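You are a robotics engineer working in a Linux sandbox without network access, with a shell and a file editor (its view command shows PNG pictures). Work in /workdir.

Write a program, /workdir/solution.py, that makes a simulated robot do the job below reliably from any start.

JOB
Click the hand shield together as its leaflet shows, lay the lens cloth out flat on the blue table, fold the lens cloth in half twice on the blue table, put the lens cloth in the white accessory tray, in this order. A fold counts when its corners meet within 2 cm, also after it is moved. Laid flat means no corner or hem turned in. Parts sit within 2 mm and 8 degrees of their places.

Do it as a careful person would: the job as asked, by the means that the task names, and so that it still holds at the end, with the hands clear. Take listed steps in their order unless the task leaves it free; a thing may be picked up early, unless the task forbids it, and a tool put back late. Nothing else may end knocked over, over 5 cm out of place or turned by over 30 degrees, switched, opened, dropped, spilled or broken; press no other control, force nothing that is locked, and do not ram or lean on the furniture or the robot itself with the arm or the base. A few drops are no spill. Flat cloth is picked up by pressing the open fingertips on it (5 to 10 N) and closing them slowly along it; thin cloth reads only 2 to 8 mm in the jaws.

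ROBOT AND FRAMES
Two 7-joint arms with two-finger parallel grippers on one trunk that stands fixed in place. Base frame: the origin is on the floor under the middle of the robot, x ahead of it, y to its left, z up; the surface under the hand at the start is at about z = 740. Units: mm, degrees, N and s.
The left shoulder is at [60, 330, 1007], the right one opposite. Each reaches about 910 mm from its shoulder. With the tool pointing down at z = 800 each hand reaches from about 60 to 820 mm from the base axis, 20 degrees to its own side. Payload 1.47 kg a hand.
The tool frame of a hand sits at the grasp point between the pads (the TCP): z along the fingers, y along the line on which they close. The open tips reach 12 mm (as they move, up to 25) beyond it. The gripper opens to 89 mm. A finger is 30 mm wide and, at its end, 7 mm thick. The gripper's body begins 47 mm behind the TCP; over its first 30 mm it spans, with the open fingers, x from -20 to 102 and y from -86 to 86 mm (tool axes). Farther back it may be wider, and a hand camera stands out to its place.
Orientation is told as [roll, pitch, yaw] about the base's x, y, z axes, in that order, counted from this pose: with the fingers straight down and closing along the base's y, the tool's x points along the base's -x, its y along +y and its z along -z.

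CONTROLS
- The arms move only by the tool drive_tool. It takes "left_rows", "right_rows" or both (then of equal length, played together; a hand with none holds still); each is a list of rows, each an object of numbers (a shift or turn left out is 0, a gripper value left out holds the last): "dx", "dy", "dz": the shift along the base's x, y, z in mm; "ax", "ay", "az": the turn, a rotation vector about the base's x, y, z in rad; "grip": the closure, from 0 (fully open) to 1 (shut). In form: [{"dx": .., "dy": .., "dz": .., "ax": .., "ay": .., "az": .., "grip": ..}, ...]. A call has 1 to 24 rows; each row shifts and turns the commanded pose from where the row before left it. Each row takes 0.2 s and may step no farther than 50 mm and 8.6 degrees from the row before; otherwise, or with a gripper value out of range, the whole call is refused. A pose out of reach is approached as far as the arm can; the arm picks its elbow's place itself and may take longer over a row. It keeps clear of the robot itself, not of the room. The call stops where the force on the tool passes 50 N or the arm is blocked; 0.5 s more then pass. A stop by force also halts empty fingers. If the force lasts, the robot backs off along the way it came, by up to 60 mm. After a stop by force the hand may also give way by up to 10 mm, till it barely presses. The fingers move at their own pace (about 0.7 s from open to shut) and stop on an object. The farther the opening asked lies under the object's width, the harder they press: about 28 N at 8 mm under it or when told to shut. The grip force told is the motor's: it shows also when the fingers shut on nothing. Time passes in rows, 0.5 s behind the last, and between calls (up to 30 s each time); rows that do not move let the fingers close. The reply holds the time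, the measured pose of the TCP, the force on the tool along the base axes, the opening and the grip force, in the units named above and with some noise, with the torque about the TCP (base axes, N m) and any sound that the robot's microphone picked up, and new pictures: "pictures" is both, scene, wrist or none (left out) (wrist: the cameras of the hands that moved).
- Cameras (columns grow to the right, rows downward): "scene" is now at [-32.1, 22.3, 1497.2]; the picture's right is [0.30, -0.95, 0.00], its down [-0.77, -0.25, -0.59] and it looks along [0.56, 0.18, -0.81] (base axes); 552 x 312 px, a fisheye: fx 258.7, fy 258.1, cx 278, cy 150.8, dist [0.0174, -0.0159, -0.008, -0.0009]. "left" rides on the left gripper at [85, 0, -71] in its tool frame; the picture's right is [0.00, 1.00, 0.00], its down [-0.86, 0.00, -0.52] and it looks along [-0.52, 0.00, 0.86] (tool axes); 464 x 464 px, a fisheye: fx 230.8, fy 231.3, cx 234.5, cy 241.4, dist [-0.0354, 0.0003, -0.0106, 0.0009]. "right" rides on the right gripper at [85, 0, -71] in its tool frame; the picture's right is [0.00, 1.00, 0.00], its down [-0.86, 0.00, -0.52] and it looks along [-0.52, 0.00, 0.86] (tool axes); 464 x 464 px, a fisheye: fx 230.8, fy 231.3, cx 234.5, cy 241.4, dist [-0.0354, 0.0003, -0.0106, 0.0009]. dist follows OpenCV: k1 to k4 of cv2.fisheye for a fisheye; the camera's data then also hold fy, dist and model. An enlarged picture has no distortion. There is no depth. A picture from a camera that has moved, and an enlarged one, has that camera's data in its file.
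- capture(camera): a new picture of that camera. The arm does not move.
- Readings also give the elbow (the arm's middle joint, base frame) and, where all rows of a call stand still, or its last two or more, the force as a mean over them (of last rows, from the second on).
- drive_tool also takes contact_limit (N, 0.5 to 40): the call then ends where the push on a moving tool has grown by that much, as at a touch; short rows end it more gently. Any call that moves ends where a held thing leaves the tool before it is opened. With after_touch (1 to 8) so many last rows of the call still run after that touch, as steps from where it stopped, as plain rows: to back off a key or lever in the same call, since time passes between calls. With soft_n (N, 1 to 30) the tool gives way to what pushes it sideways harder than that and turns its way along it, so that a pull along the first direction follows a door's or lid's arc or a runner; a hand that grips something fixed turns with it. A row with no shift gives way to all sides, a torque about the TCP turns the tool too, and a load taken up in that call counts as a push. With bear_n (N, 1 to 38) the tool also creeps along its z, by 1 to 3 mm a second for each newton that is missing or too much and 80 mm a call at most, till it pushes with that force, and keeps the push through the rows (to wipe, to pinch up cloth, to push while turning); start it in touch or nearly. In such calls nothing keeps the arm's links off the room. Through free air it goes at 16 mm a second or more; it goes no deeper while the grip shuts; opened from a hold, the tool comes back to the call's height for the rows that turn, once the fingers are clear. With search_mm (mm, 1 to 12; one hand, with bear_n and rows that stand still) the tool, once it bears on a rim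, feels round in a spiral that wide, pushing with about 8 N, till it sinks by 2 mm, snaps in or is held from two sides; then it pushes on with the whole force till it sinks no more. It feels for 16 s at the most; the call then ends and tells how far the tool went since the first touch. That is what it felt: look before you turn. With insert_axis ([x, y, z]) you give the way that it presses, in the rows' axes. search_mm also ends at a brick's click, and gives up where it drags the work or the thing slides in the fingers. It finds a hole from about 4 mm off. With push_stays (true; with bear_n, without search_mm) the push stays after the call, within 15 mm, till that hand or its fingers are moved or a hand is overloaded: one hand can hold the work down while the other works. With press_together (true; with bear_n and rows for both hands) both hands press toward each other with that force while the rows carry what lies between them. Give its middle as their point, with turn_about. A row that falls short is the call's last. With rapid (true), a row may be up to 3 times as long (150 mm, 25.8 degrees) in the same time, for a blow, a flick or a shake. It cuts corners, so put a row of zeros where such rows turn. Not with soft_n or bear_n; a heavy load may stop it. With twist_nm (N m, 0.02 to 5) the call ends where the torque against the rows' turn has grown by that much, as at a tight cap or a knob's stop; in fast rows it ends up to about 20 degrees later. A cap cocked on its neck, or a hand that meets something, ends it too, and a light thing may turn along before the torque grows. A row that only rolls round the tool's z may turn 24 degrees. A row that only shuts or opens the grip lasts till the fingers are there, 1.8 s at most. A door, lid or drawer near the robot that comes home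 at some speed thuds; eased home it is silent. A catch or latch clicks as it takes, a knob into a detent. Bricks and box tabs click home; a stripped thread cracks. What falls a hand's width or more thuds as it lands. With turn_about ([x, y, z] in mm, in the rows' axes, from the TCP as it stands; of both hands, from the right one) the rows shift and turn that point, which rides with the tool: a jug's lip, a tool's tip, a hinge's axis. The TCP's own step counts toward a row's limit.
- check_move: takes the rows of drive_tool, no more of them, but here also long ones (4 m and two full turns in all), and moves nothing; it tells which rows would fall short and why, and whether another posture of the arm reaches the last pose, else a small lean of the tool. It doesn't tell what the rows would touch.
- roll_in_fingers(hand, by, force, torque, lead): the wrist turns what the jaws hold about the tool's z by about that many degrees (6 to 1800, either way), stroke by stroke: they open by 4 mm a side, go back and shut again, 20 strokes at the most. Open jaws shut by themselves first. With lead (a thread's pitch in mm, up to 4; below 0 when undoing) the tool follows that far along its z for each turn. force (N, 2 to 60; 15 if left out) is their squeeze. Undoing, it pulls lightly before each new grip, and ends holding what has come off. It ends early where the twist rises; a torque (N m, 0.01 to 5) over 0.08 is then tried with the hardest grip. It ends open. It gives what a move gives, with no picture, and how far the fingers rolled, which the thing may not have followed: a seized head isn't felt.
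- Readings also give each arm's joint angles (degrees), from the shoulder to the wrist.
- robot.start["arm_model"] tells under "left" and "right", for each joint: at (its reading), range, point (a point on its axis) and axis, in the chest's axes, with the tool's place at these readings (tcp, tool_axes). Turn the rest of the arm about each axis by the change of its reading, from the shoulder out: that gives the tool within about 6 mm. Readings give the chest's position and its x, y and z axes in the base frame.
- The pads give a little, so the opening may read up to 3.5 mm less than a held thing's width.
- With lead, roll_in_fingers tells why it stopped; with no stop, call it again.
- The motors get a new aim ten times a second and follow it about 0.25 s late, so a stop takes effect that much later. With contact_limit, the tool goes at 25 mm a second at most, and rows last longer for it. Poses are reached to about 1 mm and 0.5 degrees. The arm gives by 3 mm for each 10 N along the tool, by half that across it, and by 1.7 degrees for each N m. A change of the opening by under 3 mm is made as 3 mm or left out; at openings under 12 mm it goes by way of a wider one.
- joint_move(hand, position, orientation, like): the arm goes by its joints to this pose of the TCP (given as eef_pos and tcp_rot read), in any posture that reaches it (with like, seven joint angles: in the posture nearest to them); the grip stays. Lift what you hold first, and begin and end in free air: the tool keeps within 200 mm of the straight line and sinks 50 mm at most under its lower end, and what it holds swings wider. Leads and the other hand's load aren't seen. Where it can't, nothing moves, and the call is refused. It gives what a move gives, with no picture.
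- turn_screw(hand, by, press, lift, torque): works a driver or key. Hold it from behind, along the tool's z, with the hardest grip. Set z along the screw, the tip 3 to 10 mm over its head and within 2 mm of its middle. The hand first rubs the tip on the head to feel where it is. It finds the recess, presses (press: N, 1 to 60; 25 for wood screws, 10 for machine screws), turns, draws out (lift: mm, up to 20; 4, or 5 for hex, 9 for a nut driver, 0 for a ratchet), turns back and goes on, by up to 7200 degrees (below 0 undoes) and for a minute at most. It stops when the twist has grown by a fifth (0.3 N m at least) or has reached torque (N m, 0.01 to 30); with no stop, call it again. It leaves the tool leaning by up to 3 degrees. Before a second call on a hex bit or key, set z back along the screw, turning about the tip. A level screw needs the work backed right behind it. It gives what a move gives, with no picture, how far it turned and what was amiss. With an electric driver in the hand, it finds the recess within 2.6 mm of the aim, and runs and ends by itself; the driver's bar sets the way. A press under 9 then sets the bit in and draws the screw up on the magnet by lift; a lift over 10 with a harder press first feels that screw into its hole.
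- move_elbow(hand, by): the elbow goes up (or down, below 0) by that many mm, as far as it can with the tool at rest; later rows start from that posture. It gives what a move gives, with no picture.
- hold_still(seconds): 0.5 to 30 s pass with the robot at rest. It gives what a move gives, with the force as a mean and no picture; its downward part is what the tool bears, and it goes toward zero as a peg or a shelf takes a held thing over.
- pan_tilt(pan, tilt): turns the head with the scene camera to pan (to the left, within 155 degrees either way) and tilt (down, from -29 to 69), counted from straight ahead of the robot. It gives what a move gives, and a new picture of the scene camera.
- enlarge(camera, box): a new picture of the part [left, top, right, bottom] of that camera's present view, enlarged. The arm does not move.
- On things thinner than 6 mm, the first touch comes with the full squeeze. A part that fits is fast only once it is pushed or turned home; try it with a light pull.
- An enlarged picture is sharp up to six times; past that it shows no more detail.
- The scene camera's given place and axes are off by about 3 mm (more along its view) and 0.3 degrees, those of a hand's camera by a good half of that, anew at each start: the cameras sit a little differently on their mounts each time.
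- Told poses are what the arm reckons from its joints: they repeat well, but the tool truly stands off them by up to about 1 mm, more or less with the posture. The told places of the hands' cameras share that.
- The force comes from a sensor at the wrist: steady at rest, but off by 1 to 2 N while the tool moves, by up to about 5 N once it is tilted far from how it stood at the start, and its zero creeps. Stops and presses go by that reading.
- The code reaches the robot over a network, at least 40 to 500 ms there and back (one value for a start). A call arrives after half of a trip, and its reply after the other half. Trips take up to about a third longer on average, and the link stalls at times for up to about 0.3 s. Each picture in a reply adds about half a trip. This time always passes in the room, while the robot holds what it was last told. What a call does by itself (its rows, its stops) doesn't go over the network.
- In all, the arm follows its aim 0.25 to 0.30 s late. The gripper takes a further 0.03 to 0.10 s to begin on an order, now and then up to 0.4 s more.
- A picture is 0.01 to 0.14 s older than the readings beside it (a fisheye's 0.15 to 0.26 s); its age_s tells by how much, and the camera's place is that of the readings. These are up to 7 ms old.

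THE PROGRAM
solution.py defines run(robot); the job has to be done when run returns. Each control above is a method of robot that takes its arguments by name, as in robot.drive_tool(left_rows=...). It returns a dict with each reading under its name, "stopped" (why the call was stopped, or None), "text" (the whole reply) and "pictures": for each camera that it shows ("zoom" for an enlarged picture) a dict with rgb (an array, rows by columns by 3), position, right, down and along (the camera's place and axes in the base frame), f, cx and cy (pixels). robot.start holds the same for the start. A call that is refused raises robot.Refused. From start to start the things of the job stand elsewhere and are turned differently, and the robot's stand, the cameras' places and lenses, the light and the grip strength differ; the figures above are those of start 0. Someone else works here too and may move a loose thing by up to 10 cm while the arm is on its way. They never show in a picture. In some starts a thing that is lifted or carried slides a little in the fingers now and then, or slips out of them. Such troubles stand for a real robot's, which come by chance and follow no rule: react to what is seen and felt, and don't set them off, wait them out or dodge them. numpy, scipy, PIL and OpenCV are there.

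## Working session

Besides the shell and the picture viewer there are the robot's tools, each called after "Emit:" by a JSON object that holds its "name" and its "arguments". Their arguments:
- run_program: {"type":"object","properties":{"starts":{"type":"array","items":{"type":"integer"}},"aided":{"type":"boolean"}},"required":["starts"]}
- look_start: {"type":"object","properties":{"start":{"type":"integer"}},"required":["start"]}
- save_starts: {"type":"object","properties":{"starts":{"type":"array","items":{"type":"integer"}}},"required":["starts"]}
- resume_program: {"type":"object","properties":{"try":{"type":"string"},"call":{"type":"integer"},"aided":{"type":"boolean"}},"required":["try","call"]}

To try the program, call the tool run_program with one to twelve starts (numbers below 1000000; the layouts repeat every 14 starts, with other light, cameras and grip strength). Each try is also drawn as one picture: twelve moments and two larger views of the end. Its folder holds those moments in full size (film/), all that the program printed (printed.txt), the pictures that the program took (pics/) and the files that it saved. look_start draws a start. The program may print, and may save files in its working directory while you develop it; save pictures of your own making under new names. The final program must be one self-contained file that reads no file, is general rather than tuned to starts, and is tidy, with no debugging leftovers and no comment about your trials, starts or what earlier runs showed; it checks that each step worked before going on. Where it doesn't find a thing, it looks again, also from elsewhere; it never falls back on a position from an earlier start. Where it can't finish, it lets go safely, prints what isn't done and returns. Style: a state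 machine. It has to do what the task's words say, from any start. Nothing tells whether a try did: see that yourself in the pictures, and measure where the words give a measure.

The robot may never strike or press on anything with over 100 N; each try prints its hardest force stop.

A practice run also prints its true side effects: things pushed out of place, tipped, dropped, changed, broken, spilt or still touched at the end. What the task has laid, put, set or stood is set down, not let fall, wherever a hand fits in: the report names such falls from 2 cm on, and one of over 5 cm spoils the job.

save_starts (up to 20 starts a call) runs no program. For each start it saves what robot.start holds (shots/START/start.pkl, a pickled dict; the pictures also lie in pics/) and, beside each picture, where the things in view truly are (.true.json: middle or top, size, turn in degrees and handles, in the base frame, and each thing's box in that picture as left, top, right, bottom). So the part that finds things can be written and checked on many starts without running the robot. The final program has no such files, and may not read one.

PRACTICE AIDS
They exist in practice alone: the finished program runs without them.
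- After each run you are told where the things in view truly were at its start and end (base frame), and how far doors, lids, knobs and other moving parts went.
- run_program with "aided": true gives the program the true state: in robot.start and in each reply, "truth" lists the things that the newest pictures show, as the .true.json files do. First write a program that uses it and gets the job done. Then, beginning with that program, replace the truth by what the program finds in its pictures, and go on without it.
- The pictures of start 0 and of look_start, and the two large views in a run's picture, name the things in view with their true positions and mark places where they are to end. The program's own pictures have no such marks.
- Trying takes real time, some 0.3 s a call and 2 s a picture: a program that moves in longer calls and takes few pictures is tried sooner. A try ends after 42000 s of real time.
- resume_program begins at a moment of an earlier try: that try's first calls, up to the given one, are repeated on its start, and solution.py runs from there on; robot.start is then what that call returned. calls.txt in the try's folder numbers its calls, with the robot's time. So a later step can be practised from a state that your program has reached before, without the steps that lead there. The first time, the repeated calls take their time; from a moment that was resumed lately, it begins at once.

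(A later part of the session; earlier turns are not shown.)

```bash
cd /workdir/dev; cat top_asm.py; cat dbg.py; cat home_in.txt; cat mk.sh; cat cl.sh
```

```text
State = Enum("State", "PREPARE SURVEY FIND_PART STAND_GRIP_UP PICK_PART LINE_UP SEAT_PART PUT_BACK CHECK_PART DONE GIVE_UP")


class Job:
    def __init__(self, robot):
        self.rig, self.shield, self.troubles, self.doubt, self.tries = Rig(robot), None, 0, False, 0

    def run(self):
        state = State.PREPARE
        while state not in (State.DONE, State.GIVE_UP):
            try:
                log('==', state.name)
                state = getattr(self, state.name.lower())()
            except (Trouble, self.rig.robot.Refused) as trouble:
                print(state.name, trouble); log('!!', trouble)
                state = self.recover()
        print(state.name, self.rig.last['t'])

    def prepare(self):
        for arm in self.rig.arms:
            calibrate(arm); log('lens', arm.name, np.round(arm.eye - CAMERA_IN_TOOL, 2))
        self.shield = Shield(self.rig)
        self.shield.helper.park()
        return State.SURVEY

    def survey(self):
        if self.troubles >= 7:
            return State.GIVE_UP
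        self.shield.survey()
        if self.doubt:
            self.doubt = False
            if self.shield.check():
                return self.next_part()
        else:
            self.shield.measure_mount()
        return State.FIND_PART

    def next_part(self):
        if not self.shield.todo:
            return State.DONE
        if self.shield.part.mount is SOCKET:
            self.shield.measure_mount()
        return State.FIND_PART

    def find_part(self):
        self.shield.find()
        return State.STAND_GRIP_UP if self.shield.part.model is GRIP and self.shield.found.tilt > 45 else State.PICK_PART

    def stand_grip_up(self):
        self.shield.stand_up()
        return State.SURVEY

    def pick_part(self):
        self.tries = 0
        return State.SEAT_PART if self.shield.pick() else State.LINE_UP

    def line_up(self):
        if not self.shield.size_up():
            log('!! slid'); print('slid')
            self.troubles += 1
            return State.PUT_BACK
        self.shield.line_up()
        self.shield.enter()
        return State.SEAT_PART

    def seat_part(self):
        self.shield.seat()
        return State.CHECK_PART

    def check_part(self):
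        if not self.shield.check():
            raise Trouble("the part does not sit in its place")
        return self.next_part()

    def put_back(self):
        self.shield.set_down(self.shield.found)
        return State.SURVEY

    def recover(self):
        self.troubles += 1
        shield = self.shield
        for arm in self.rig.arms:
            arm.sync()
        if shield.holding and self.troubles < 12:
            self.tries += 1
            return State.LINE_UP if self.tries < 3 and self.troubles < 7 else State.PUT_BACK
        for _ in range(3):
            try:
                shield.let_go()
                shield.helper.park()
                break
            except (Trouble, self.rig.robot.Refused) as t:
                log('!! again', t)
        self.doubt = True
        return State.SURVEY if self.troubles < 7 else State.GIVE_UP


def run(robot):
    Job(robot).run()
# ---- development only
import os, pickle
def log(*a):
    with open('log.txt', 'a') as f: print(*a, file=f)
def keep(name, obj):
    pickle.dump(obj, open(name + '.pkl', 'wb'))
def truth(o, name):
    for t in o.get('truth') or []:
        if t['name'] == name: return t
_note = Rig.note
def _n(self, r):
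    _note(self, r)
    s = 't%.1f' % r.get('t', -1)
    for a in self.arms:
        k = np.r_[a.position * 8, a.opening, a.axes.ravel() * 50, a.force]
        if np.abs(getattr(a, '_k', 1e9) - k).max() > 1.5:
            a._k = k
            s += f" {a.name[0]} {a.reading('eef_pos')} {a.reading('tcp_rot')} F{a.reading('wrist_force')} T{a.reading('torque')} w{a.opening}/{a.reading('grasp_force')} J{[int(j) for j in a.reading('joint angles')]}".replace(', ', ',')
    known = ('t:', 'left_', 'right_', 'chest', 'head', 'pictures', 'left joints', 'right joints', 'stops so')
    extra = [l for l in r.get('text', '').split('\n') if not l.startswith(known)]
    log(s, str(r.get('stopped') or '')[:70], ' | '.join(l[:200] for l in extra if l != r.get('stopped')))
    return r
Rig.note = _n
SEEN = {'n': 0, 'truth': None}
def _cap(self, camera):
    r = self.robot.capture(camera=camera); SEEN['truth'] = r.get('truth'); return r['pictures'][camera]
def _enl(self, camera, box):
    r = self.robot.enlarge(camera=camera, box=box); SEEN['truth'] = r.get('truth'); return r['pictures']['zoom']
Rig.capture, Rig.enlarge = _cap, _enl
_look = Arm.look
def _l(self, points=None):
    import inspect
    pic = _look(self, points); SEEN['n'] += 1
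    names = [f.function for f in inspect.stack()[1:3]]; tag = '%03d_%s' % (SEEN['n'], names[1] if names[0] in ('look_down', 'see') else names[0])
    keep('p_' + tag, (pic, self.position, self.axes, self.opening, SEEN['truth']))
    log('  pic', tag, *[f"{t['name'].split()[1]}{t['centre']}y{t['yaw']}t{t['tilt']}".replace('.0', '').replace(', ', ',') for t in SEEN['truth'] or [] if any(k in t['name'] for k in ('glass', 'shield'))] if LOG_PARTS else [])
    return pic
Arm.look = _l
LOG_PARTS = True
_fit = Model.fit
def _f(self, pic, pose, free=(0, 1, 5), reaches=(8, 4, 2, 1.5), front=np.inf):
    import inspect
    p, s = _fit(self, pic, pose, free, reaches, front)
    if inspect.stack()[1].function != 'locate':
        d = pose.inverse() @ p; log('    fit', self.name, np.round(p.origin, 1), 'yaw %.1f' % p.yaw, 'moved', np.round(d.origin, 2), np.round(np.degrees(rotvec(d.axes)), 1), 'share %.2f' % s)
    return p, s
Model.fit = _f
_loc = Model.locate
def _lc(self, pic, guess):
    p, s = _loc(self, pic, guess); log('    locate', self.name, np.round(p(self.size * UP / 2), 1), 'yaw %.1f tilt %.1f share %.2f' % (p.yaw, p.tilt, s)); return p, s
Model.locate = _lc
    def home_in(self, goal):
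        """Correct the command until the readings show the goal."""
        for _ in range(4):
            miss, twist = goal.origin - self.position, goal.axes @ self.axes.T
            if length(miss[:2]) < 0.45 and length(rotvec(twist) * [0.5, 0.5, 1]) < 0.007:
                return
            self.drive(self.rows(self.aim + 0.8 * miss, Rotation.from_rotvec(0.8 * rotvec(twist)).as_matrix() @ self.aim_axes) + STILL)

#!/bin/bash
cd /workdir/dev; cat core.py vis.py dbg.py "$@" > ../solution.py; python3 -m py_compile ../solution.py; date
#!/bin/bash
sed 's/ J\[[-0-9,]*\]//g; s/ r \[3[23][0-9.]*,-4[78][^w]*w88...0..//; s/ l \[3[23][0-9.]*,4[78][^w]*w88...0..//; s/ leaflet[^ ]*//; s/ cover\[[^ ]*//g; s/ green\[[^ ]*//; s/stopped in row \([0-9]*\) ([a-z]* hand): the force on the tool changed.*/TOUCH\1/' /workdir/runs/$1/log.txt | if [ -z "$T" ]; then sed 's/ T\[[-0-9.,]*\]//g'; else cat; fi | cut -c1-${W:-170}
```

```bash
cd /workdir/dev; T=1 W=210 ./cl.sh 029_start44 | head -150
```

```text
== PREPARE
lens left [-0.2  -1.3  -1.62]
lens right [-2.09  2.31 -0.47]
t1.9 l [371.0,276.4,1075.0] [0.0,0.0,-0.1] F[0.0,0.0,0.1] T[0.0,0.0,0.0] w88.7/0.2 r [455.8,-79.3,1005.3] [0.0,0.0,0.0] F[0.0,0.0,0.0] T[0.01,0.01,0.0] w88.7/0.0  
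t5.0  
t6.3  
== SURVEY
t7.1  
t11.1 l [436.3,126.9,1027.6] [-0.2,7.9,-179.7] F[0.5,-0.3,-0.2] T[0.05,0.09,-0.01] w88.7/0.1  
t12.3 l [435.2,127.5,1028.0] [0.3,8.1,179.8] F[0.5,-0.3,0.0] T[0.06,0.07,0.0] w70.0/0.0  
  pic 001_survey glass[383,-55,756]y46t0 shield[384,205,771]y0t0 shield[554,208,766]y-90t0
    locate window holder [599.1 205.6 769.1] yaw 88.5 tilt 5.6 share 0.99
    locate window holder [522.5 168.  822.2] yaw 133.5 tilt 43.3 share 0.27
    locate window holder [573.5 235.5 762.2] yaw 0.6 tilt 0.0 share 0.30
    locate window holder [630.8 237.6 758.7] yaw -3.7 tilt 10.1 share 0.35
t17.0 l [601.8,293.2,861.0] [0.3,0.0,88.2] F[0.0,-0.3,0.2] T[0.03,0.0,0.0] w70.0/0.0  
  pic 002_measure_mount glass[383,-55,756]y46t0 shield[384,205,771]y0t0 shield[554,208,766]y-90t0
    fit window holder [600.4 207.  753. ] yaw -90.2 moved [0.87 0.07 0.  ] [0.  0.  1.3] share 1.00
== FIND_PART
    locate clear cover glass [482.1  15.3 773.3] yaw 89.6 tilt 4.3 share 0.99
    locate clear cover glass [638.1  13.4 768.9] yaw 90.6 tilt 3.3 share 0.98
    locate clear cover glass [563.4   7.  745.6] yaw 89.3 tilt 3.8 share 1.00
    locate clear cover glass [601.4 203.  785.3] yaw 91.6 tilt 10.4 share 0.84
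t20.0 l [640.1,95.8,849.4] [0.3,0.1,90.3] F[-0.1,-0.3,0.3] T[0.04,-0.02,0.0] w70.0/0.1  
  pic 003_find glass[383,-55,756]y46t0 shield[384,205,771]y0t0 shield[554,208,766]y-90t0
    locate clear cover glass [640.   11.8 759.5] yaw 89.8 tilt 0.0 share 1.00
== PICK_PART
t21.7 l [639.6,12.2,825.3] [0.3,0.1,89.5] F[-0.4,0.2,0.4] T[-0.02,-0.05,0.01] w66.0/0.0  
t24.1 l [639.2,12.4,779.5] [0.3,0.1,89.6] F[-0.4,-0.2,0.2] T[0.03,-0.06,0.0] w66.0/0.1  
t26.1 l [639.3,12.4,779.9] [0.3,0.1,89.6] F[-0.3,-0.2,0.2] T[0.02,-0.05,0.01] w51.2/16.6  
== LINE_UP
t27.1 l [639.4,12.3,821.6] [0.3,0.1,89.6] F[-0.2,-0.2,-0.3] T[0.03,-0.03,0.01] w51.2/16.5  
t29.1 l [599.9,207.6,822.1] [0.3,0.1,89.6] F[-0.3,-0.1,-0.3] T[0.02,-0.05,0.0] w50.8/16.0  
  pic 004_size_up glass[383,-55,756]y46t0 shield[384,205,771]y0t0 shield[554,208,766]y-90t0
    fit clear cover glass [599.9 206.5 801. ] yaw -90.4 moved [ 1.04  0.12 -0.12] [0.  0.3 0. ] share 0.96
t30.3 l [599.9,208.3,809.9] [0.1,0.6,89.6] F[-0.4,0.0,0.1] T[0.0,-0.06,0.01] w50.8/16.0  
t31.3 l [600.1,208.4,799.5] [0.1,0.5,89.6] F[0.0,-0.2,-0.1] T[0.03,-0.01,0.0] w50.8/16.4  
t32.4  
  pic 005_line_up glass[383,-55,756]y46t0 shield[384,205,771]y0t0 shield[554,208,766]y-90t0
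    fit window holder [599.8 207.6 753. ] yaw -90.2 moved [-0.59 -0.57  0.  ] [0. 0. 0.] share 0.85
    fit clear cover glass [600.2 207.1 778.3] yaw -90.4 moved [0.17 0.   0.  ] [0. 0. 0.] share 0.97
t34.6 l [600.3,209.0,797.0] [5.5,0.4,89.8] F[-4.2,0.3,7.4] T[0.12,-0.2,0.08] w50.8/16.0  
t35.8 l [600.2,209.4,802.0] [5.9,0.5,89.6] F[-0.7,-0.1,0.0] T[0.01,-0.1,0.0] w50.8/16.0  
t37.8 l [600.3,208.0,795.5] [5.7,0.9,89.5] F[-2.5,0.7,4.1] T[-0.2,-0.18,-0.07] w50.8/16.1  
t39.0 l [600.1,208.4,801.7] [5.9,0.5,89.6] F[-1.1,0.0,0.1] T[0.0,-0.18,0.01] w50.8/16.4  
t41.0 l [600.0,209.4,793.4] [5.9,0.5,89.6] F[-0.4,-0.3,-0.2] T[0.04,-0.06,0.01] w50.8/16.3  
t43.0 l [600.8,209.1,794.3] [0.4,0.3,89.5] F[-1.1,1.2,5.5] T[0.15,0.15,-0.03] w50.8/16.2  
== SEAT_PART
t44.0 l [600.8,209.0,794.5] [0.4,0.4,89.5] F[-0.8,0.1,1.4] T[0.07,0.02,0.0] w50.8/16.6 TOUCH2
!! the clear cover glass jams
== LINE_UP
t44.9 l [599.7,208.9,820.5] [0.4,0.4,89.5] F[-0.3,-0.3,-0.1] T[0.05,-0.04,0.0] w50.8/16.3  
t46.1 l [599.4,207.8,820.8] [-0.1,0.2,89.5] F[-0.3,-0.2,0.0] T[0.03,-0.04,0.0] w50.8/16.3  
  pic 006_size_up glass[383,-55,756]y46t0 shield[384,205,771]y0t0 shield[554,209,766]y-90t0
    fit clear cover glass [599.5 206.6 799.7] yaw -90.5 moved [ 1.15  0.07 -0.15] [-0.   0.2  0. ] share 0.94
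t47.3 l [599.8,208.8,808.6] [-0.1,0.2,89.5] F[-0.4,-0.3,0.1] T[0.04,-0.06,0.01] w50.8/16.3  
t48.3 l [599.9,209.0,797.9] [-0.1,0.2,89.5] F[-0.1,-0.3,0.2] T[0.05,-0.02,0.0] w50.8/16.5  
t49.3 l [599.9,209.0,798.2] [-0.1,0.2,89.5] F[-0.1,-0.3,0.2] T[0.04,-0.02,0.0] w50.8/16.8  
  pic 007_line_up glass[383,-55,756]y46t0 shield[384,205,771]y0t0 shield[554,209,766]y-90t0
    fit window holder [600.4 208.4 753. ] yaw -90.2 moved [-0.76  0.62  0.  ] [0. 0. 0.] share 0.85
    fit clear cover glass [600.  207.7 777.1] yaw -90.5 moved [ 0.06 -0.    0.  ] [0. 0. 0.] share 0.97
t51.5 l [600.9,209.3,796.8] [4.9,0.1,89.9] F[-5.6,0.3,8.8] T[0.21,-0.21,0.09] w50.8/16.4  
t52.7 l [601.0,209.5,800.7] [5.3,0.3,89.8] F[-0.7,-0.4,-0.1] T[0.06,-0.11,0.0] w50.8/16.2  
t54.7 l [601.0,208.5,795.2] [5.0,0.9,89.6] F[-2.4,-0.2,5.2] T[-0.27,-0.19,-0.09] w50.8/15.9  
t56.0 l [600.5,209.4,800.6] [5.3,0.3,89.8] F[-0.7,-0.3,-0.1] T[0.04,-0.11,-0.01] w50.8/16.0  
t58.0 l [600.5,210.0,792.1] [5.3,0.3,89.8] F[-0.3,-0.5,0.4] T[0.05,-0.08,0.0] w50.8/15.9  
t59.8 l [600.5,210.5,789.6] [0.0,0.4,89.9] F[-0.5,0.0,-0.2] T[0.05,-0.06,0.01] w50.8/16.4  
== SEAT_PART
t61.1 l [601.1,209.1,782.4] [0.0,0.4,89.9] F[-0.3,0.2,0.1] T[0.02,-0.04,0.0] w50.8/16.4 TOUCH3
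t62.5 l [601.0,209.8,842.5] [0.0,0.4,89.9] F[0.0,-0.4,0.0] T[0.06,-0.01,0.01] w63.2/0.2  
== CHECK_PART
t64.0 l [600.5,294.2,861.0] [-0.3,-0.3,89.6] F[-0.3,-0.2,0.2] T[0.04,-0.05,0.0] w63.2/0.1  
  pic 008_measure_mount glass[383,-55,756]y46t0 shield[384,205,771]y0t0 shield[555,209,766]y-90t0
    fit window holder [601.3 208.6 753. ] yaw -90.2 moved [-0.24  0.83  0.  ] [0. 0. 0.] share 1.00
== FIND_PART
    locate dark green filter glass [561.1  11.4 759.5] yaw 89.7 tilt 0.0 share 1.00
    locate dark green filter glass [479.4   5.8 742.5] yaw 90.4 tilt 8.7 share 0.93
    locate dark green filter glass [590.1 202.1 782.7] yaw 91.5 tilt 17.5 share 0.82
    locate dark green filter glass [407.7 206.9 760.8] yaw 88.9 tilt 14.7 share 0.68
t67.1 l [561.6,96.9,849.0] [-0.2,-0.1,89.7] F[-0.2,-0.2,0.2] T[0.03,-0.03,0.01] w63.2/0.1  
  pic 009_find glass[383,-55,756]y46t0 shield[384,205,771]y0t0 shield[555,209,766]y-90t0
    locate dark green filter glass [560.2  11.3 759.5] yaw 89.8 tilt 0.0 share 0.92
== PICK_PART
t68.8 l [560.0,12.0,824.6] [-0.2,-0.1,89.7] F[0.1,0.2,0.0] T[-0.03,0.02,0.0] w66.5/0.1  
t71.2 l [560.4,11.9,779.5] [-0.2,-0.1,89.7] F[-0.3,-0.2,0.3] T[0.03,-0.04,0.01] w66.5/0.1  
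t73.1 l [560.4,12.0,779.7] [-0.2,-0.1,89.7] F[-0.2,-0.3,0.3] T[0.05,-0.03,0.01] w50.8/16.3  
== LINE_UP
t74.3 l [560.6,11.8,822.1] [-0.2,-0.1,89.7] F[-0.1,-0.1,0.1] T[0.01,-0.02,0.01] w50.8/16.5  
t76.3 l [601.2,210.1,821.5] [-0.2,-0.1,89.7] F[-0.3,-0.1,0.0] T[0.01,-0.05,0.01] w50.8/16.9  
  pic 010_size_up glass[383,-55,756]y46t0 shield[384,205,771]y0t0 shield[555,209,766]y-90t0
    fit dark green filter glass [601.2 209.8 799.9] yaw -90.3 moved [ 0.32 -0.07 -0.64] [0. 0. 0.] share 0.92
t77.5 l [601.2,209.8,809.6] [-0.2,-0.1,89.7] F[-0.2,-0.3,0.0] T[0.04,-0.02,0.01] w50.8/16.4  
t78.5 l [601.0,209.6,799.9] [-0.2,-0.1,89.7] F[-0.2,-0.2,0.1] T[0.04,-0.04,0.01] w50.8/16.7  
t79.5 l [601.0,209.7,800.1] [-0.2,-0.1,89.7] F[-0.2,-0.3,0.0] T[0.05,-0.04,0.01] w50.8/17.1  
  pic 011_line_up glass[383,-55,756]y46t0 shield[384,205,771]y0t0 shield[555,209,766]y-90t0
    fit window holder [600.9 208.9 753. ] yaw -90.2 moved [-0.3 -0.4  0. ] [0. 0. 0.] share 0.85
    fit dark green filter glass [601.  208.7 778.5] yaw -90.3 moved [0.7 0.  0. ] [0. 0. 0.] share 0.87
t81.7 l [602.2,210.8,797.1] [5.1,0.0,89.7] F[-2.8,0.0,5.2] T[0.11,-0.17,0.05] w50.8/16.8  
t82.9 l [601.7,210.8,801.8] [5.4,0.0,89.6] F[-0.6,-0.2,0.3] T[0.03,-0.11,0.0] w50.8/17.1  
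t85.0 l [602.6,209.7,796.8] [5.0,-0.1,89.7] F[-2.4,0.4,6.0] T[0.15,-0.2,0.04] w50.8/16.7  
t86.2 l [601.8,209.7,801.9] [5.4,0.0,89.6] F[-0.6,-0.3,0.5] T[0.04,-0.12,-0.01] w50.8/16.6  
t88.2 l [602.5,208.9,795.6] [5.1,0.3,89.8] F[-0.1,0.4,3.1] T[-0.12,-0.19,0.05] w50.8/17.0  
t89.4 l [602.3,209.1,801.8] [5.4,0.0,89.6] F[-0.5,-0.3,0.0] T[0.04,-0.09,-0.01] w50.8/16.4  
t91.4 l [602.4,210.3,797.0] [5.0,-0.1,89.7] F[-1.8,0.0,4.9] T[0.17,-0.16,0.04] w50.8/17.0  
t92.6 l [601.3,209.9,801.8] [5.4,0.0,89.6] F[-0.7,-0.3,0.1] T[0.05,-0.12,0.0] w50.8/17.2  
t94.7 l [602.4,209.1,795.3] [5.2,0.4,89.6] F[-1.8,0.4,3.7] T[-0.11,-0.11,-0.07] w50.8/16.6  
t95.8 l [601.2,209.1,802.6] [5.4,0.0,89.6] F[-0.7,-0.4,0.1] T[0.07,-0.1,-0.01] w50.8/16.9  
!! the dark green filter glass does not go in
== LINE_UP
t96.7 l [601.0,209.8,820.4] [5.4,0.0,89.6] F[-0.6,-0.4,0.0] T[0.07,-0.11,0.0] w50.8/17.1  
t97.9 l [601.0,208.2,821.3] [0.1,-0.2,90.1] F[0.0,-0.4,-0.1] T[0.07,-0.01,0.0] w50.8/17.1  
  pic 012_size_up glass[383,-55,756]y46t0 shield[384,205,771]y0t0 shield[555,209,766]y-90t0
    fit dark green filter glass [600.9 207.9 799.6] yaw -89.9 moved [ 0.35 -0.08 -0.66] [-0.  -0.1 -0. ] share 0.95
t99.1 l [601.4,209.3,808.8] [0.2,-0.2,90.1] F[-0.1,-0.8,0.0] T[0.12,-0.03,0.0] w50.8/16.9  
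t100.1 l [601.0,209.3,798.7] [0.2,-0.2,90.1] F[-0.3,-0.5,0.1] T[0.08,-0.05,0.0] w50.8/17.0  
t101.2 l [601.3,209.2,799.2] [0.2,-0.2,90.1] F[-0.3,-0.5,0.1] T[0.09,-0.05,0.0] w50.8/16.8  
  pic 013_line_up glass[383,-55,756]y46t0 shield[384,205,771]y0t0 shield[555,209,766]y-90t0
    fit window holder [600.7 209.3 753. ] yaw -90.2 moved [-0.37 -0.14  0.  ] [0. 0. 0.] share 0.85
    fit dark green filter glass [601.1 208.3 777.5] yaw -89.9 moved [0.6 0.  0. ] [0. 0. 0.] share 0.82
t103.4 l [602.1,209.7,793.0] [5.7,0.1,90.1] F[-0.6,-0.3,0.3] T[0.05,-0.1,0.0] w50.8/17.2  
t105.2 l [602.8,210.6,790.8] [0.1,-0.3,90.1] F[-0.1,-0.6,-0.1] T[0.1,-0.02,0.0] w50.8/16.9  
== SEAT_PART
t106.6 l [603.1,210.1,783.7] [0.2,-0.3,90.1] F[-0.2,-0.4,0.2] T[0.07,-0.04,0.0] w50.8/16.1 TOUCH3
t108.2 l [603.4,210.0,843.5] [0.1,-0.3,90.2] F[0.0,-0.7,0.1] T[0.11,0.0,0.0] w63.2/0.1  
== CHECK_PART
t109.6 l [600.6,294.3,860.6] [-0.2,0.3,89.6] F[-0.2,-0.4,0.1] T[0.07,-0.03,0.0] w63.2/0.1  
  pic 014_measure_mount glass[383,-55,756]y46t0 shield[384,205,771]y0t0 shield[556,210,766]y-90t0
    fit window holder [603.1 209.7 753. ] yaw -89.9 moved [-0.42  2.35  0.  ] [0.  0.  0.2] share 1.00
== FIND_PART
    locate clear cover glass [482.1  15.3 773.3] yaw 89.6 tilt 4.3 share 0.99
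    locate clear cover glass [601.4 203.  785.3] yaw 91.6 tilt 10.4 share 0.84
    locate clear cover glass [501.2 178.3 730.7] yaw 90.3 tilt 21.5 share 0.56
    locate clear cover glass [325.4 -74.4 705.3] yaw 136.7 tilt 5.1 share 0.42
t112.6 l [480.5,95.9,849.0] [-0.2,0.3,89.6] F[-0.2,-0.8,0.1] T[0.13,-0.03,0.01] w63.2/0.0  
  pic 015_find glass[383,-55,756]y46t0 shield[384,205,771]y0t0 shield[556,210,766]y-90t0
    locate clear cover glass [479.9  11.3 759.5] yaw 89.8 tilt 0.0 share 1.00
== PICK_PART
t114.2 l [478.9,11.2,823.8] [-0.2,0.3,89.6] F[-0.2,-0.4,0.4] T[0.06,-0.03,0.0] w66.5/0.0  
t116.5 l [479.3,11.2,778.9] [-0.2,0.3,89.6] F[0.0,-0.5,0.2] T[0.08,0.0,0.01] w66.5/0.1  
t118.0 l [479.2,11.3,779.2] [-0.2,0.3,89.6] F[0.0,-0.8,0.2] T[0.12,-0.01,0.01] w50.8/18.6  
== LINE_UP
t119.2 l [479.3,11.4,820.9] [-0.2,0.3,89.6] F[-0.1,-0.9,0.1] T[0.14,-0.02,0.01] w50.8/19.1  
t121.2 l [602.7,210.8,821.3] [-0.2,0.3,90.1] F[-0.1,-0.5,0.0] T[0.09,-0.02,-0.01] w50.8/18.8  
  pic 016_size_up glass[383,-55,756]y46t0 shield[384,205,771]y0t0 shield[556,210,766]y-90t0
    fit clear cover glass [602.8 211.1 800.7] yaw -89.9 moved [-0.37  0.01  0.45] [-0.   0.4  0. ] share 0.92
t122.4 l [602.6,209.1,807.9] [-0.2,0.3,90.1] F[-0.1,-0.6,0.1] T[0.1,-0.02,0.0] w50.8/18.5  
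t123.4 l [602.3,209.3,798.1] [-0.2,0.4,90.0] F[-0.1,-0.4,0.2] T[0.07,-0.03,0.0] w50.8/19.3  
t124.4 l [602.2,209.4,798.3] [-0.2,0.3,90.0] F[-0.2,-0.3,0.0] T[0.06,-0.03,0.0] w50.8/18.6  
  pic 017_line_up glass[383,-55,756]y46t0 shield[384,205,771]y0t0 shield[556,210,766]y-90t0
    fit window holder [603. 210. 753.] yaw -89.9 moved [-0.33 -0.1   0.  ] [0. 0. 0.] share 0.85
```

```bash
cd /workdir; cat runs/029_start*/printed.txt
```

```text
STAND_GRIP_UP the black grip is not in the fingers
PICK_PART the black grip is not in the fingers
PICK_PART the black grip is not in the fingers
PICK_PART the black grip is not in the fingers
PICK_PART the black grip is not in the fingers
PICK_PART the black grip is not in the fingers
PICK_PART the black grip is not in the fingers
GIVE_UP 423.3
SEAT_PART the clear cover glass jams
LINE_UP the dark green filter glass does not go in
DONE 219.2
DONE 184.5
CHECK_PART the window holder is not where it was
SURVEY the window holder is not where it was
SURVEY the window holder is not where it was
SURVEY the window holder is not where it was
SEAT_PART the yellow retainer does not snap in
slid
SURVEY the window holder is not where it was
GIVE_UP 221.6
DONE 255.6
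LINE_UP the clear cover glass does not go in
FIND_PART the black grip is not in sight
LINE_UP the grip socket is not where it was
slid
DONE 328.3
```

```bash
cd /workdir/runs; for d in 028* 029*; do echo $d; grep -A1 "size_up" $d/log.txt | grep "fit " | sed 's/.*fit \([a-z]*\).*moved/\1/' | tr '\n' ';' | sed 's/  */ /g'; echo; done; cd ../dev; T=1 W=210 ./cl.sh 029_start49 | sed -n '/yellow/,$p' | head -70
```

```text
028_start42
clear [-0.06 0.13 0.16] [-0. 0.4 0. ] share 0.91;dark [-0.71 -0.04 -0.6 ] [0. 0. 0.] share 0.83;clear [-0.88 -0. 0.39] [ 0. -0.3 0. ] share 0.94;yellow [-0.04 -0.23 0.82] [-0. 1.1 0. ] share 0.77;yellow [-1.05 0.06 -0.36] [ 0. 0.8 -0. ] share 0.83;yellow [-0.65 -0.14 0.81] [-0. 1.2 0. ] share 0.79;yellow [-0.52 0.23 -0.69] [0. 2.2 0. ] share 0.77;yellow [-0.72 -0.03 0.05] [-0. 0.3 0. ] share 0.87;
028_start44
clear [-0.11 0.01 -0.91] [0. 0.6 0. ] share 0.96;dark [-0.12 0.03 -0.57] [-0. 0.4 -0. ] share 0.91;clear [-0.32 -0.02 0.82] [-0. 0.3 0. ] share 0.92;yellow [ 0.14 -0. -1.77] [ 0. -3. 0.] share 0.75;yellow [ 1.27 0.08 -2.2 ] [-0. -2.7 -0. ] share 0.77;yellow [-0.22 0.14 -1.35] [-0. -3.1 0. ] share 0.70;yellow [ 0.26 0.11 -2.24] [ 0. -2.9 0. ] share 0.76;yellow [ 1.79 -0.09 -2.17] [ 0. -3.2 -0. ] share 0.77;
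028_start46
clear [-0.52 -0.06 0.62] [-0. 0.6 0. ] share 0.95;dark [ 0.03 -0.11 0.69] [-0. 0.5 0. ] share 0.89;clear [-0.27 -0.01 1.1 ] [-0. 0.5 -0. ] share 0.91;yellow [ 0.82 -0.28 -0.95] [-0. -3.1 0. ] share 0.73;yellow [ 0.55 -0.15 -2.25] [-0. -3.2 0. ] share 0.73;
028_start49
clear [ 0.13 -0.01 2.27] [-0. -0.1 0. ] share 0.85;dark [-1.37 0.01 -0.38] [0. 0.1 0. ] share 0.88;clear [ 0.46 -0.02 1.56] [-0. -0.1 0. ] share 0.85;clear [-0.31 -0.04 1.57] [ 0. -0.1 -0. ] share 0.87;yellow [-0.71 0.06 0.86] [0. 0.3 0. ] share 0.84;yellow [ 0.5 -0.04 -0.68] [-0. -0.5 -0. ] share 0.82;
028_start52
clear [-0.19 0.02 2.02] [ 0. 0.2 -0. ] share 0.85;dark [-0.62 -0.03 0.13] [ 0. 0.4 -0. ] share 0.87;clear [-1.35 0.04 1.01] [-0. -0.4 0. ] share 0.95;yellow [ 1.11 0.05 -1.84] [ 0. -2.5 0. ] share 0.76;yellow [-0.03 0.41 -2.23] [ 0. -3.1 -0. ] share 0.68;yellow [ 1.77 0.12 -1.95] [-0. -2.9 0. ] share 0.71;yellow [-0.84 0.16 -2.83] [-0. -2.7 0. ] share 0.71;yellow [-0.42 0.48 -2.36] [-0. -2.8 -0. ] share 0.64;
028_start53
clear [ 0.59 -0.17 0.39] [ 0. -0. 0.] share 0.89;dark [-2.06 -0.31 -0.14] [-0. -0.4 0. ] share 0.93;clear [-2.94 -0.09 -0.37] [-0. -1.6 -0. ] share 0.81;clear [ 0.72 -0.25 0.26] [-0. 0.2 0. ] share 0.88;clear [ 0.35 -0.22 0.52] [0. 0.2 0. ] share 0.85;yellow [ 0.51 -0.1 -2.42] [ 0. -3.5 0. ] share 0.68;yellow [-0.07 -0.3 -0.67] [-0. -0. 0.] share 0.84;yellow [ 0.12 -0.02 -2.1 ] [ 0. -3.3 0. ] share 0.69;
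029_start42
clear [0.47 0.11 0.03] [ 0. 0.3 -0. ] share 0.97;dark [-1.24 0.12 -0.18] [-0. 0.2 0. ] share 0.86;clear [-0.77 0.01 0.36] [ 0. -0.3 -0. ] share 0.94;yellow [-0.28 -0.08 0.05] [-0. 0.3 -0. ] share 0.92;
029_start44
clear [ 1.04 0.12 -0.12] [0. 0.3 0. ] share 0.96;clear [ 1.15 0.07 -0.15] [-0. 0.2 0. ] share 0.94;dark [ 0.32 -0.07 -0.64] [0. 0. 0.] share 0.92;dark [ 0.35 -0.08 -0.66] [-0. -0.1 -0. ] share 0.95;clear [-0.37 0.01 0.45] [-0. 0.4 0. ] share 0.92;yellow [-0.21 0.07 -0.67] [-0. 0.3 -0. ] share 1.00;black [-1.17 0.01 0.57] [0. 0. 0.] share 0.78;
029_start46
clear [-1.06 -0.2 -0.03] [0. 0.6 0. ] share 0.94;dark [-1.82 -0.12 -0.29] [0. 0.3 0. ] share 0.90;clear [-0.37 -0.08 -0.01] [-0. 1. 0.] share 0.87;yellow [ 0.59 -0.11 0.05] [-0. 0.1 0. ] share 0.96;black [ 0.02 -0.14 2.21] [0. 0. 0.] share 0.77;
029_start49
clear [-0.19 0.23 1.5 ] [ 0. 0.7 -0. ] share 0.82;dark [-1.29 0.13 -0.02] [0. 0.2 0. ] share 0.91;clear [-0.01 -0.06 1.21] [ 0. 0.2 -0. ] share 0.87;yellow [-0.09 -0.12 0.87] [-0. 0.3 0. ] share 0.83;yellow [-0.85 0.01 8.66] [ 0. 0.3 -0. ] share 0.85;
029_start52
clear [0.34 0.11 1.66] [-0. 0.5 -0. ] share 0.90;dark [-1.23 0.08 0.09] [-0. 0.4 -0. ] share 0.81;clear [-0.05 0.07 1.31] [-0. 0.2 0. ] share 0.82;yellow [-0.17 0.05 0.42] [-0. 0.7 -0. ] share 0.91;black [-1.6 -0.08 0.13] [0. 0. 0.] share 0.79;
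029_start53
clear [ 0.72 -0.24 1.06] [-0. 0.1 0. ] share 0.88;clear [ 0.78 -0.17 0.97] [-0. -0.1 0. ] share 0.86;dark [ 0.03 -0.09 0.11] [ 0. 0.2 -0. ] share 0.86;clear [-0.4 -0.38 0.1 ] [-0. 0.3 0. ] share 0.89;yellow [-0.38 -0.16 0.84] [-0. -1. 0.] share 0.90;black [-1.44 -0.3 0.58] [0. 0. 0.] share 0.84;black [ 3.17 -1.1 8.44] [0. 0. 0.] share 0.70;black [-1.8 -0.28 -0.61] [0. 0. 0.] share 0.96;
    locate yellow retainer [ 444.7 -244.6  756. ] yaw 112.8 tilt 0.0 share 1.00
    locate yellow retainer [554.9 270.1 728.2] yaw 118.5 tilt 65.2 share 0.74
    locate yellow retainer [813.5 103.3 752.2] yaw 110.7 tilt 27.4 share 0.57
    locate yellow retainer [571.4 199.4 756. ] yaw 79.1 tilt 0.0 share 0.41
t107.4 r [477.3,-323.4,845.2] [-0.2,0.3,-67.3] F[0.0,-0.1,0.1] T[0.03,0.0,0.0] w63.1/0.1  
  pic 015_find glass[446,-244,756]y113t0 shield[434,5,771]y0t0 shield[605,7,766]y-90t0
    locate yellow retainer [ 446.3 -244.7  756. ] yaw 112.8 tilt 0.0 share 0.99
== PICK_PART
t109.4 r [445.2,-245.1,823.2] [-0.2,0.3,-67.2] F[0.2,-0.4,0.0] T[0.07,0.02,0.01] w73.2/0.2  
t112.2 r [445.7,-244.6,776.0] [-0.2,0.3,-67.3] F[-0.1,0.0,0.3] T[-0.01,-0.01,0.01] w73.2/0.1  
t113.8 r [445.7,-244.6,776.3] [-0.2,0.3,-67.2] F[0.0,-0.3,0.6] T[0.03,0.02,0.01] w51.1/27.7  
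== LINE_UP
t115.0 r [445.7,-245.1,824.3] [-0.2,0.3,-67.3] F[0.4,-0.5,-0.4] T[0.07,0.06,0.0] w51.1/28.0  
t117.7 r [651.6,6.6,824.6] [-0.1,0.2,-90.1] F[0.0,-0.6,-0.1] T[0.09,0.0,0.0] w51.1/28.1  
  pic 016_size_up glass[651,7,804]y89t0 shield[434,5,771]y0t0 shield[605,7,766]y-90t0
    fit yellow retainer [651.7   6.6 799.5] yaw 89.9 moved [-0.09 -0.12  0.87] [-0.   0.3  0. ] share 0.83
t119.4 r [651.4,6.3,812.9] [-0.1,0.2,-90.1] F[0.0,-0.4,-0.2] T[0.07,0.0,0.0] w51.1/28.2  
t120.6 r [651.6,6.5,802.8] [-0.1,0.2,-90.1] F[0.2,0.0,-0.1] T[0.0,0.03,0.01] w51.1/28.2  
t121.8 r [651.5,6.5,803.0] [-0.1,0.2,-90.1] F[0.3,-0.2,0.0] T[0.03,0.04,0.01] w51.1/28.3  
  pic 017_line_up glass[651,7,782]y89t0 shield[434,5,771]y0t0 shield[605,7,766]y-90t0
    fit window holder [652.8   6.6 753. ] yaw 89.7 moved [-0.28 -0.78  0.  ] [0. 0. 0.] share 0.83
    fit yellow retainer [651.6   6.4 777.9] yaw 89.9 moved [-0.08  0.    0.  ] [0. 0. 0.] share 0.96
t124.7 r [653.8,6.0,799.9] [-5.4,-2.1,-90.2] F[0.2,0.0,1.8] T[0.04,-0.03,0.01] w51.1/27.7  
t127.3 r [654.4,7.5,796.4] [-0.1,0.3,-90.4] F[0.7,0.1,3.3] T[-0.01,0.06,0.02] w51.1/27.4  
== SEAT_PART
t128.5 r [654.4,7.5,796.4] [-0.2,0.3,-90.4] F[-0.2,0.1,0.9] T[-0.01,0.01,0.0] w51.1/27.8 TOUCH2
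t130.2 r [653.7,7.4,796.0] [0.3,0.6,-90.3] F[1.4,0.4,13.6] T[-0.04,0.17,0.0] w51.1/27.4  
t131.8 r [653.8,7.5,795.0] [0.7,0.9,-90.4] F[1.7,0.8,22.3] T[-0.07,0.19,-0.03] w51.1/27.8  heard: snap
t133.4 r [653.9,7.5,795.0] [0.1,0.4,-90.3] F[-0.9,-0.5,0.9] T[0.12,-0.17,0.03] w51.1/28.0  
t134.8 r [653.1,6.9,841.0] [-0.1,0.4,-90.3] F[-0.1,-0.3,-1.0] T[0.04,-0.01,0.01] w62.9/0.0  
== CHECK_PART
t136.4 r [651.8,-79.0,860.3] [0.1,0.0,-90.3] F[-0.1,-0.1,0.3] T[0.02,-0.01,0.0] w62.9/0.1  
  pic 018_measure_mount glass[653,8,774]y89t0 shield[434,5,771]y0t0 shield[607,9,766]y-91t0
    fit window holder [653.    6.7 753. ] yaw 89.2 moved [ 0.07 -0.27  0.  ] [ 0.   0.  -0.5] share 0.44
!! the window holder is not where it was
t138.1 r [651.6,-78.3,844.2] [0.1,0.0,-90.3] F[-0.2,-0.3,0.1] T[0.04,-0.02,0.0] w74.9/0.1  
t139.5 r [651.5,-78.4,843.5] [0.1,0.0,-90.3] F[-0.1,-0.3,0.1] T[0.05,-0.01,0.0] w74.9/0.1  
== SURVEY
t142.9 r [446.2,-9.3,1027.7] [0.1,8.2,-179.7] F[-0.3,0.1,0.2] T[-0.01,-0.04,0.0] w70.1/0.0  
  pic 019_survey glass[653,8,774]y89t0 shield[434,5,771]y0t0 shield[607,9,766]y-91t0
    locate window holder [656.4   4.5 731.4] yaw 88.1 tilt 7.6 share 0.88
    locate window holder [652.6   5.7 816.4] yaw 80.3 tilt 27.9 share 0.58
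    locate window holder [673.    0.8 751.7] yaw 103.1 tilt 38.9 share 0.35
    locate window holder [680.5  41.4 762.2] yaw 29.4 tilt 0.0 share 0.16
t147.6 r [643.0,-81.2,860.4] [-0.3,0.3,-91.8] F[-0.2,-0.5,0.2] T[0.08,-0.03,0.01] w70.1/0.0  
  pic 020_measure_mount glass[653,8,774]y89t0 shield[434,5,771]y0t0 shield[607,9,766]y-91t0
    fit window holder [642.8   7.  753. ] yaw 89.3 moved [3.1  3.42 0.  ] [0.  0.  1.2] share 0.39
!! the window holder is not where it was
t149.4 r [643.7,-80.4,844.3] [-0.2,0.3,-91.9] F[-0.3,-0.3,0.4] T[0.04,-0.04,0.0] w82.1/0.1  
t150.8 r [643.4,-80.7,843.5] [-0.3,0.3,-91.9] F[-0.1,-0.2,0.3] T[0.03,-0.01,0.01] w82.1/0.1  
== SURVEY
t154.2 r [479.2,-159.8,1028.5] [0.5,8.0,-179.8] F[0.0,-0.1,0.0] T[0.01,0.0,0.01] w70.1/0.0  
  pic 021_survey glass[653,8,774]y89t0 shield[434,5,771]y0t0 shield[607,9,766]y-91t0
    locate window holder [656.4  20.6 720.9] yaw 90.9 tilt 11.7 share 0.84
    locate window holder [673.7   1.6 762.2] yaw 64.0 tilt 0.0 share 0.28
    locate window holder [553.4   5.5 685.2] yaw 88.3 tilt 6.6 share 0.71
    locate window holder [647.4 -50.2 831.7] yaw 46.9 tilt 42.5 share 0.26
t158.7 r [647.8,-84.6,860.6] [0.3,-0.3,-89.5] F[0.3,0.0,0.3] T[0.0,0.04,0.01] w70.1/0.1  
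  pic 022_measure_mount glass[653,8,774]y89t0 shield[434,5,771]y0t0 shield[607,9,766]y-91t0
    fit window holder [648.1   8.7 753. ] yaw 96.2 moved [ 8.4  -1.47  0.  ] [0.  0.  5.3] share 0.23
!! the window holder is not where it was
t160.6 r [647.4,-84.1,843.8] [0.4,-0.3,-89.0] F[-0.1,-0.3,0.1] T[0.05,-0.01,0.01] w82.1/0.0  
t161.9 r [647.4,-84.2,843.6] [0.4,-0.3,-89.0] F[0.0,-0.3,0.0] T[0.05,-0.01,0.0] w82.1/0.1  
== SURVEY
t165.3 r [409.4,-75.6,1028.4] [-0.2,8.2,-179.6] F[0.1,0.0,-0.1] T[0.0,0.02,0.01] w70.1/0.1  
  pic 023_survey glass[653,8,774]y89t0 shield[434,5,771]y0t0 shield[607,9,766]y-91t0
    locate window holder [639.6   7.8 771. ] yaw 90.1 tilt 12.5 share 0.80
    locate window holder [647.2  -4.8 818.4] yaw 82.2 tilt 19.6 share 0.66
    locate window holder [663.9 -22.7 771.4] yaw 179.0 tilt 13.5 share 0.52
    locate window holder [552.6 -26.1 827.7] yaw 109.6 tilt 48.5 share 0.33
```

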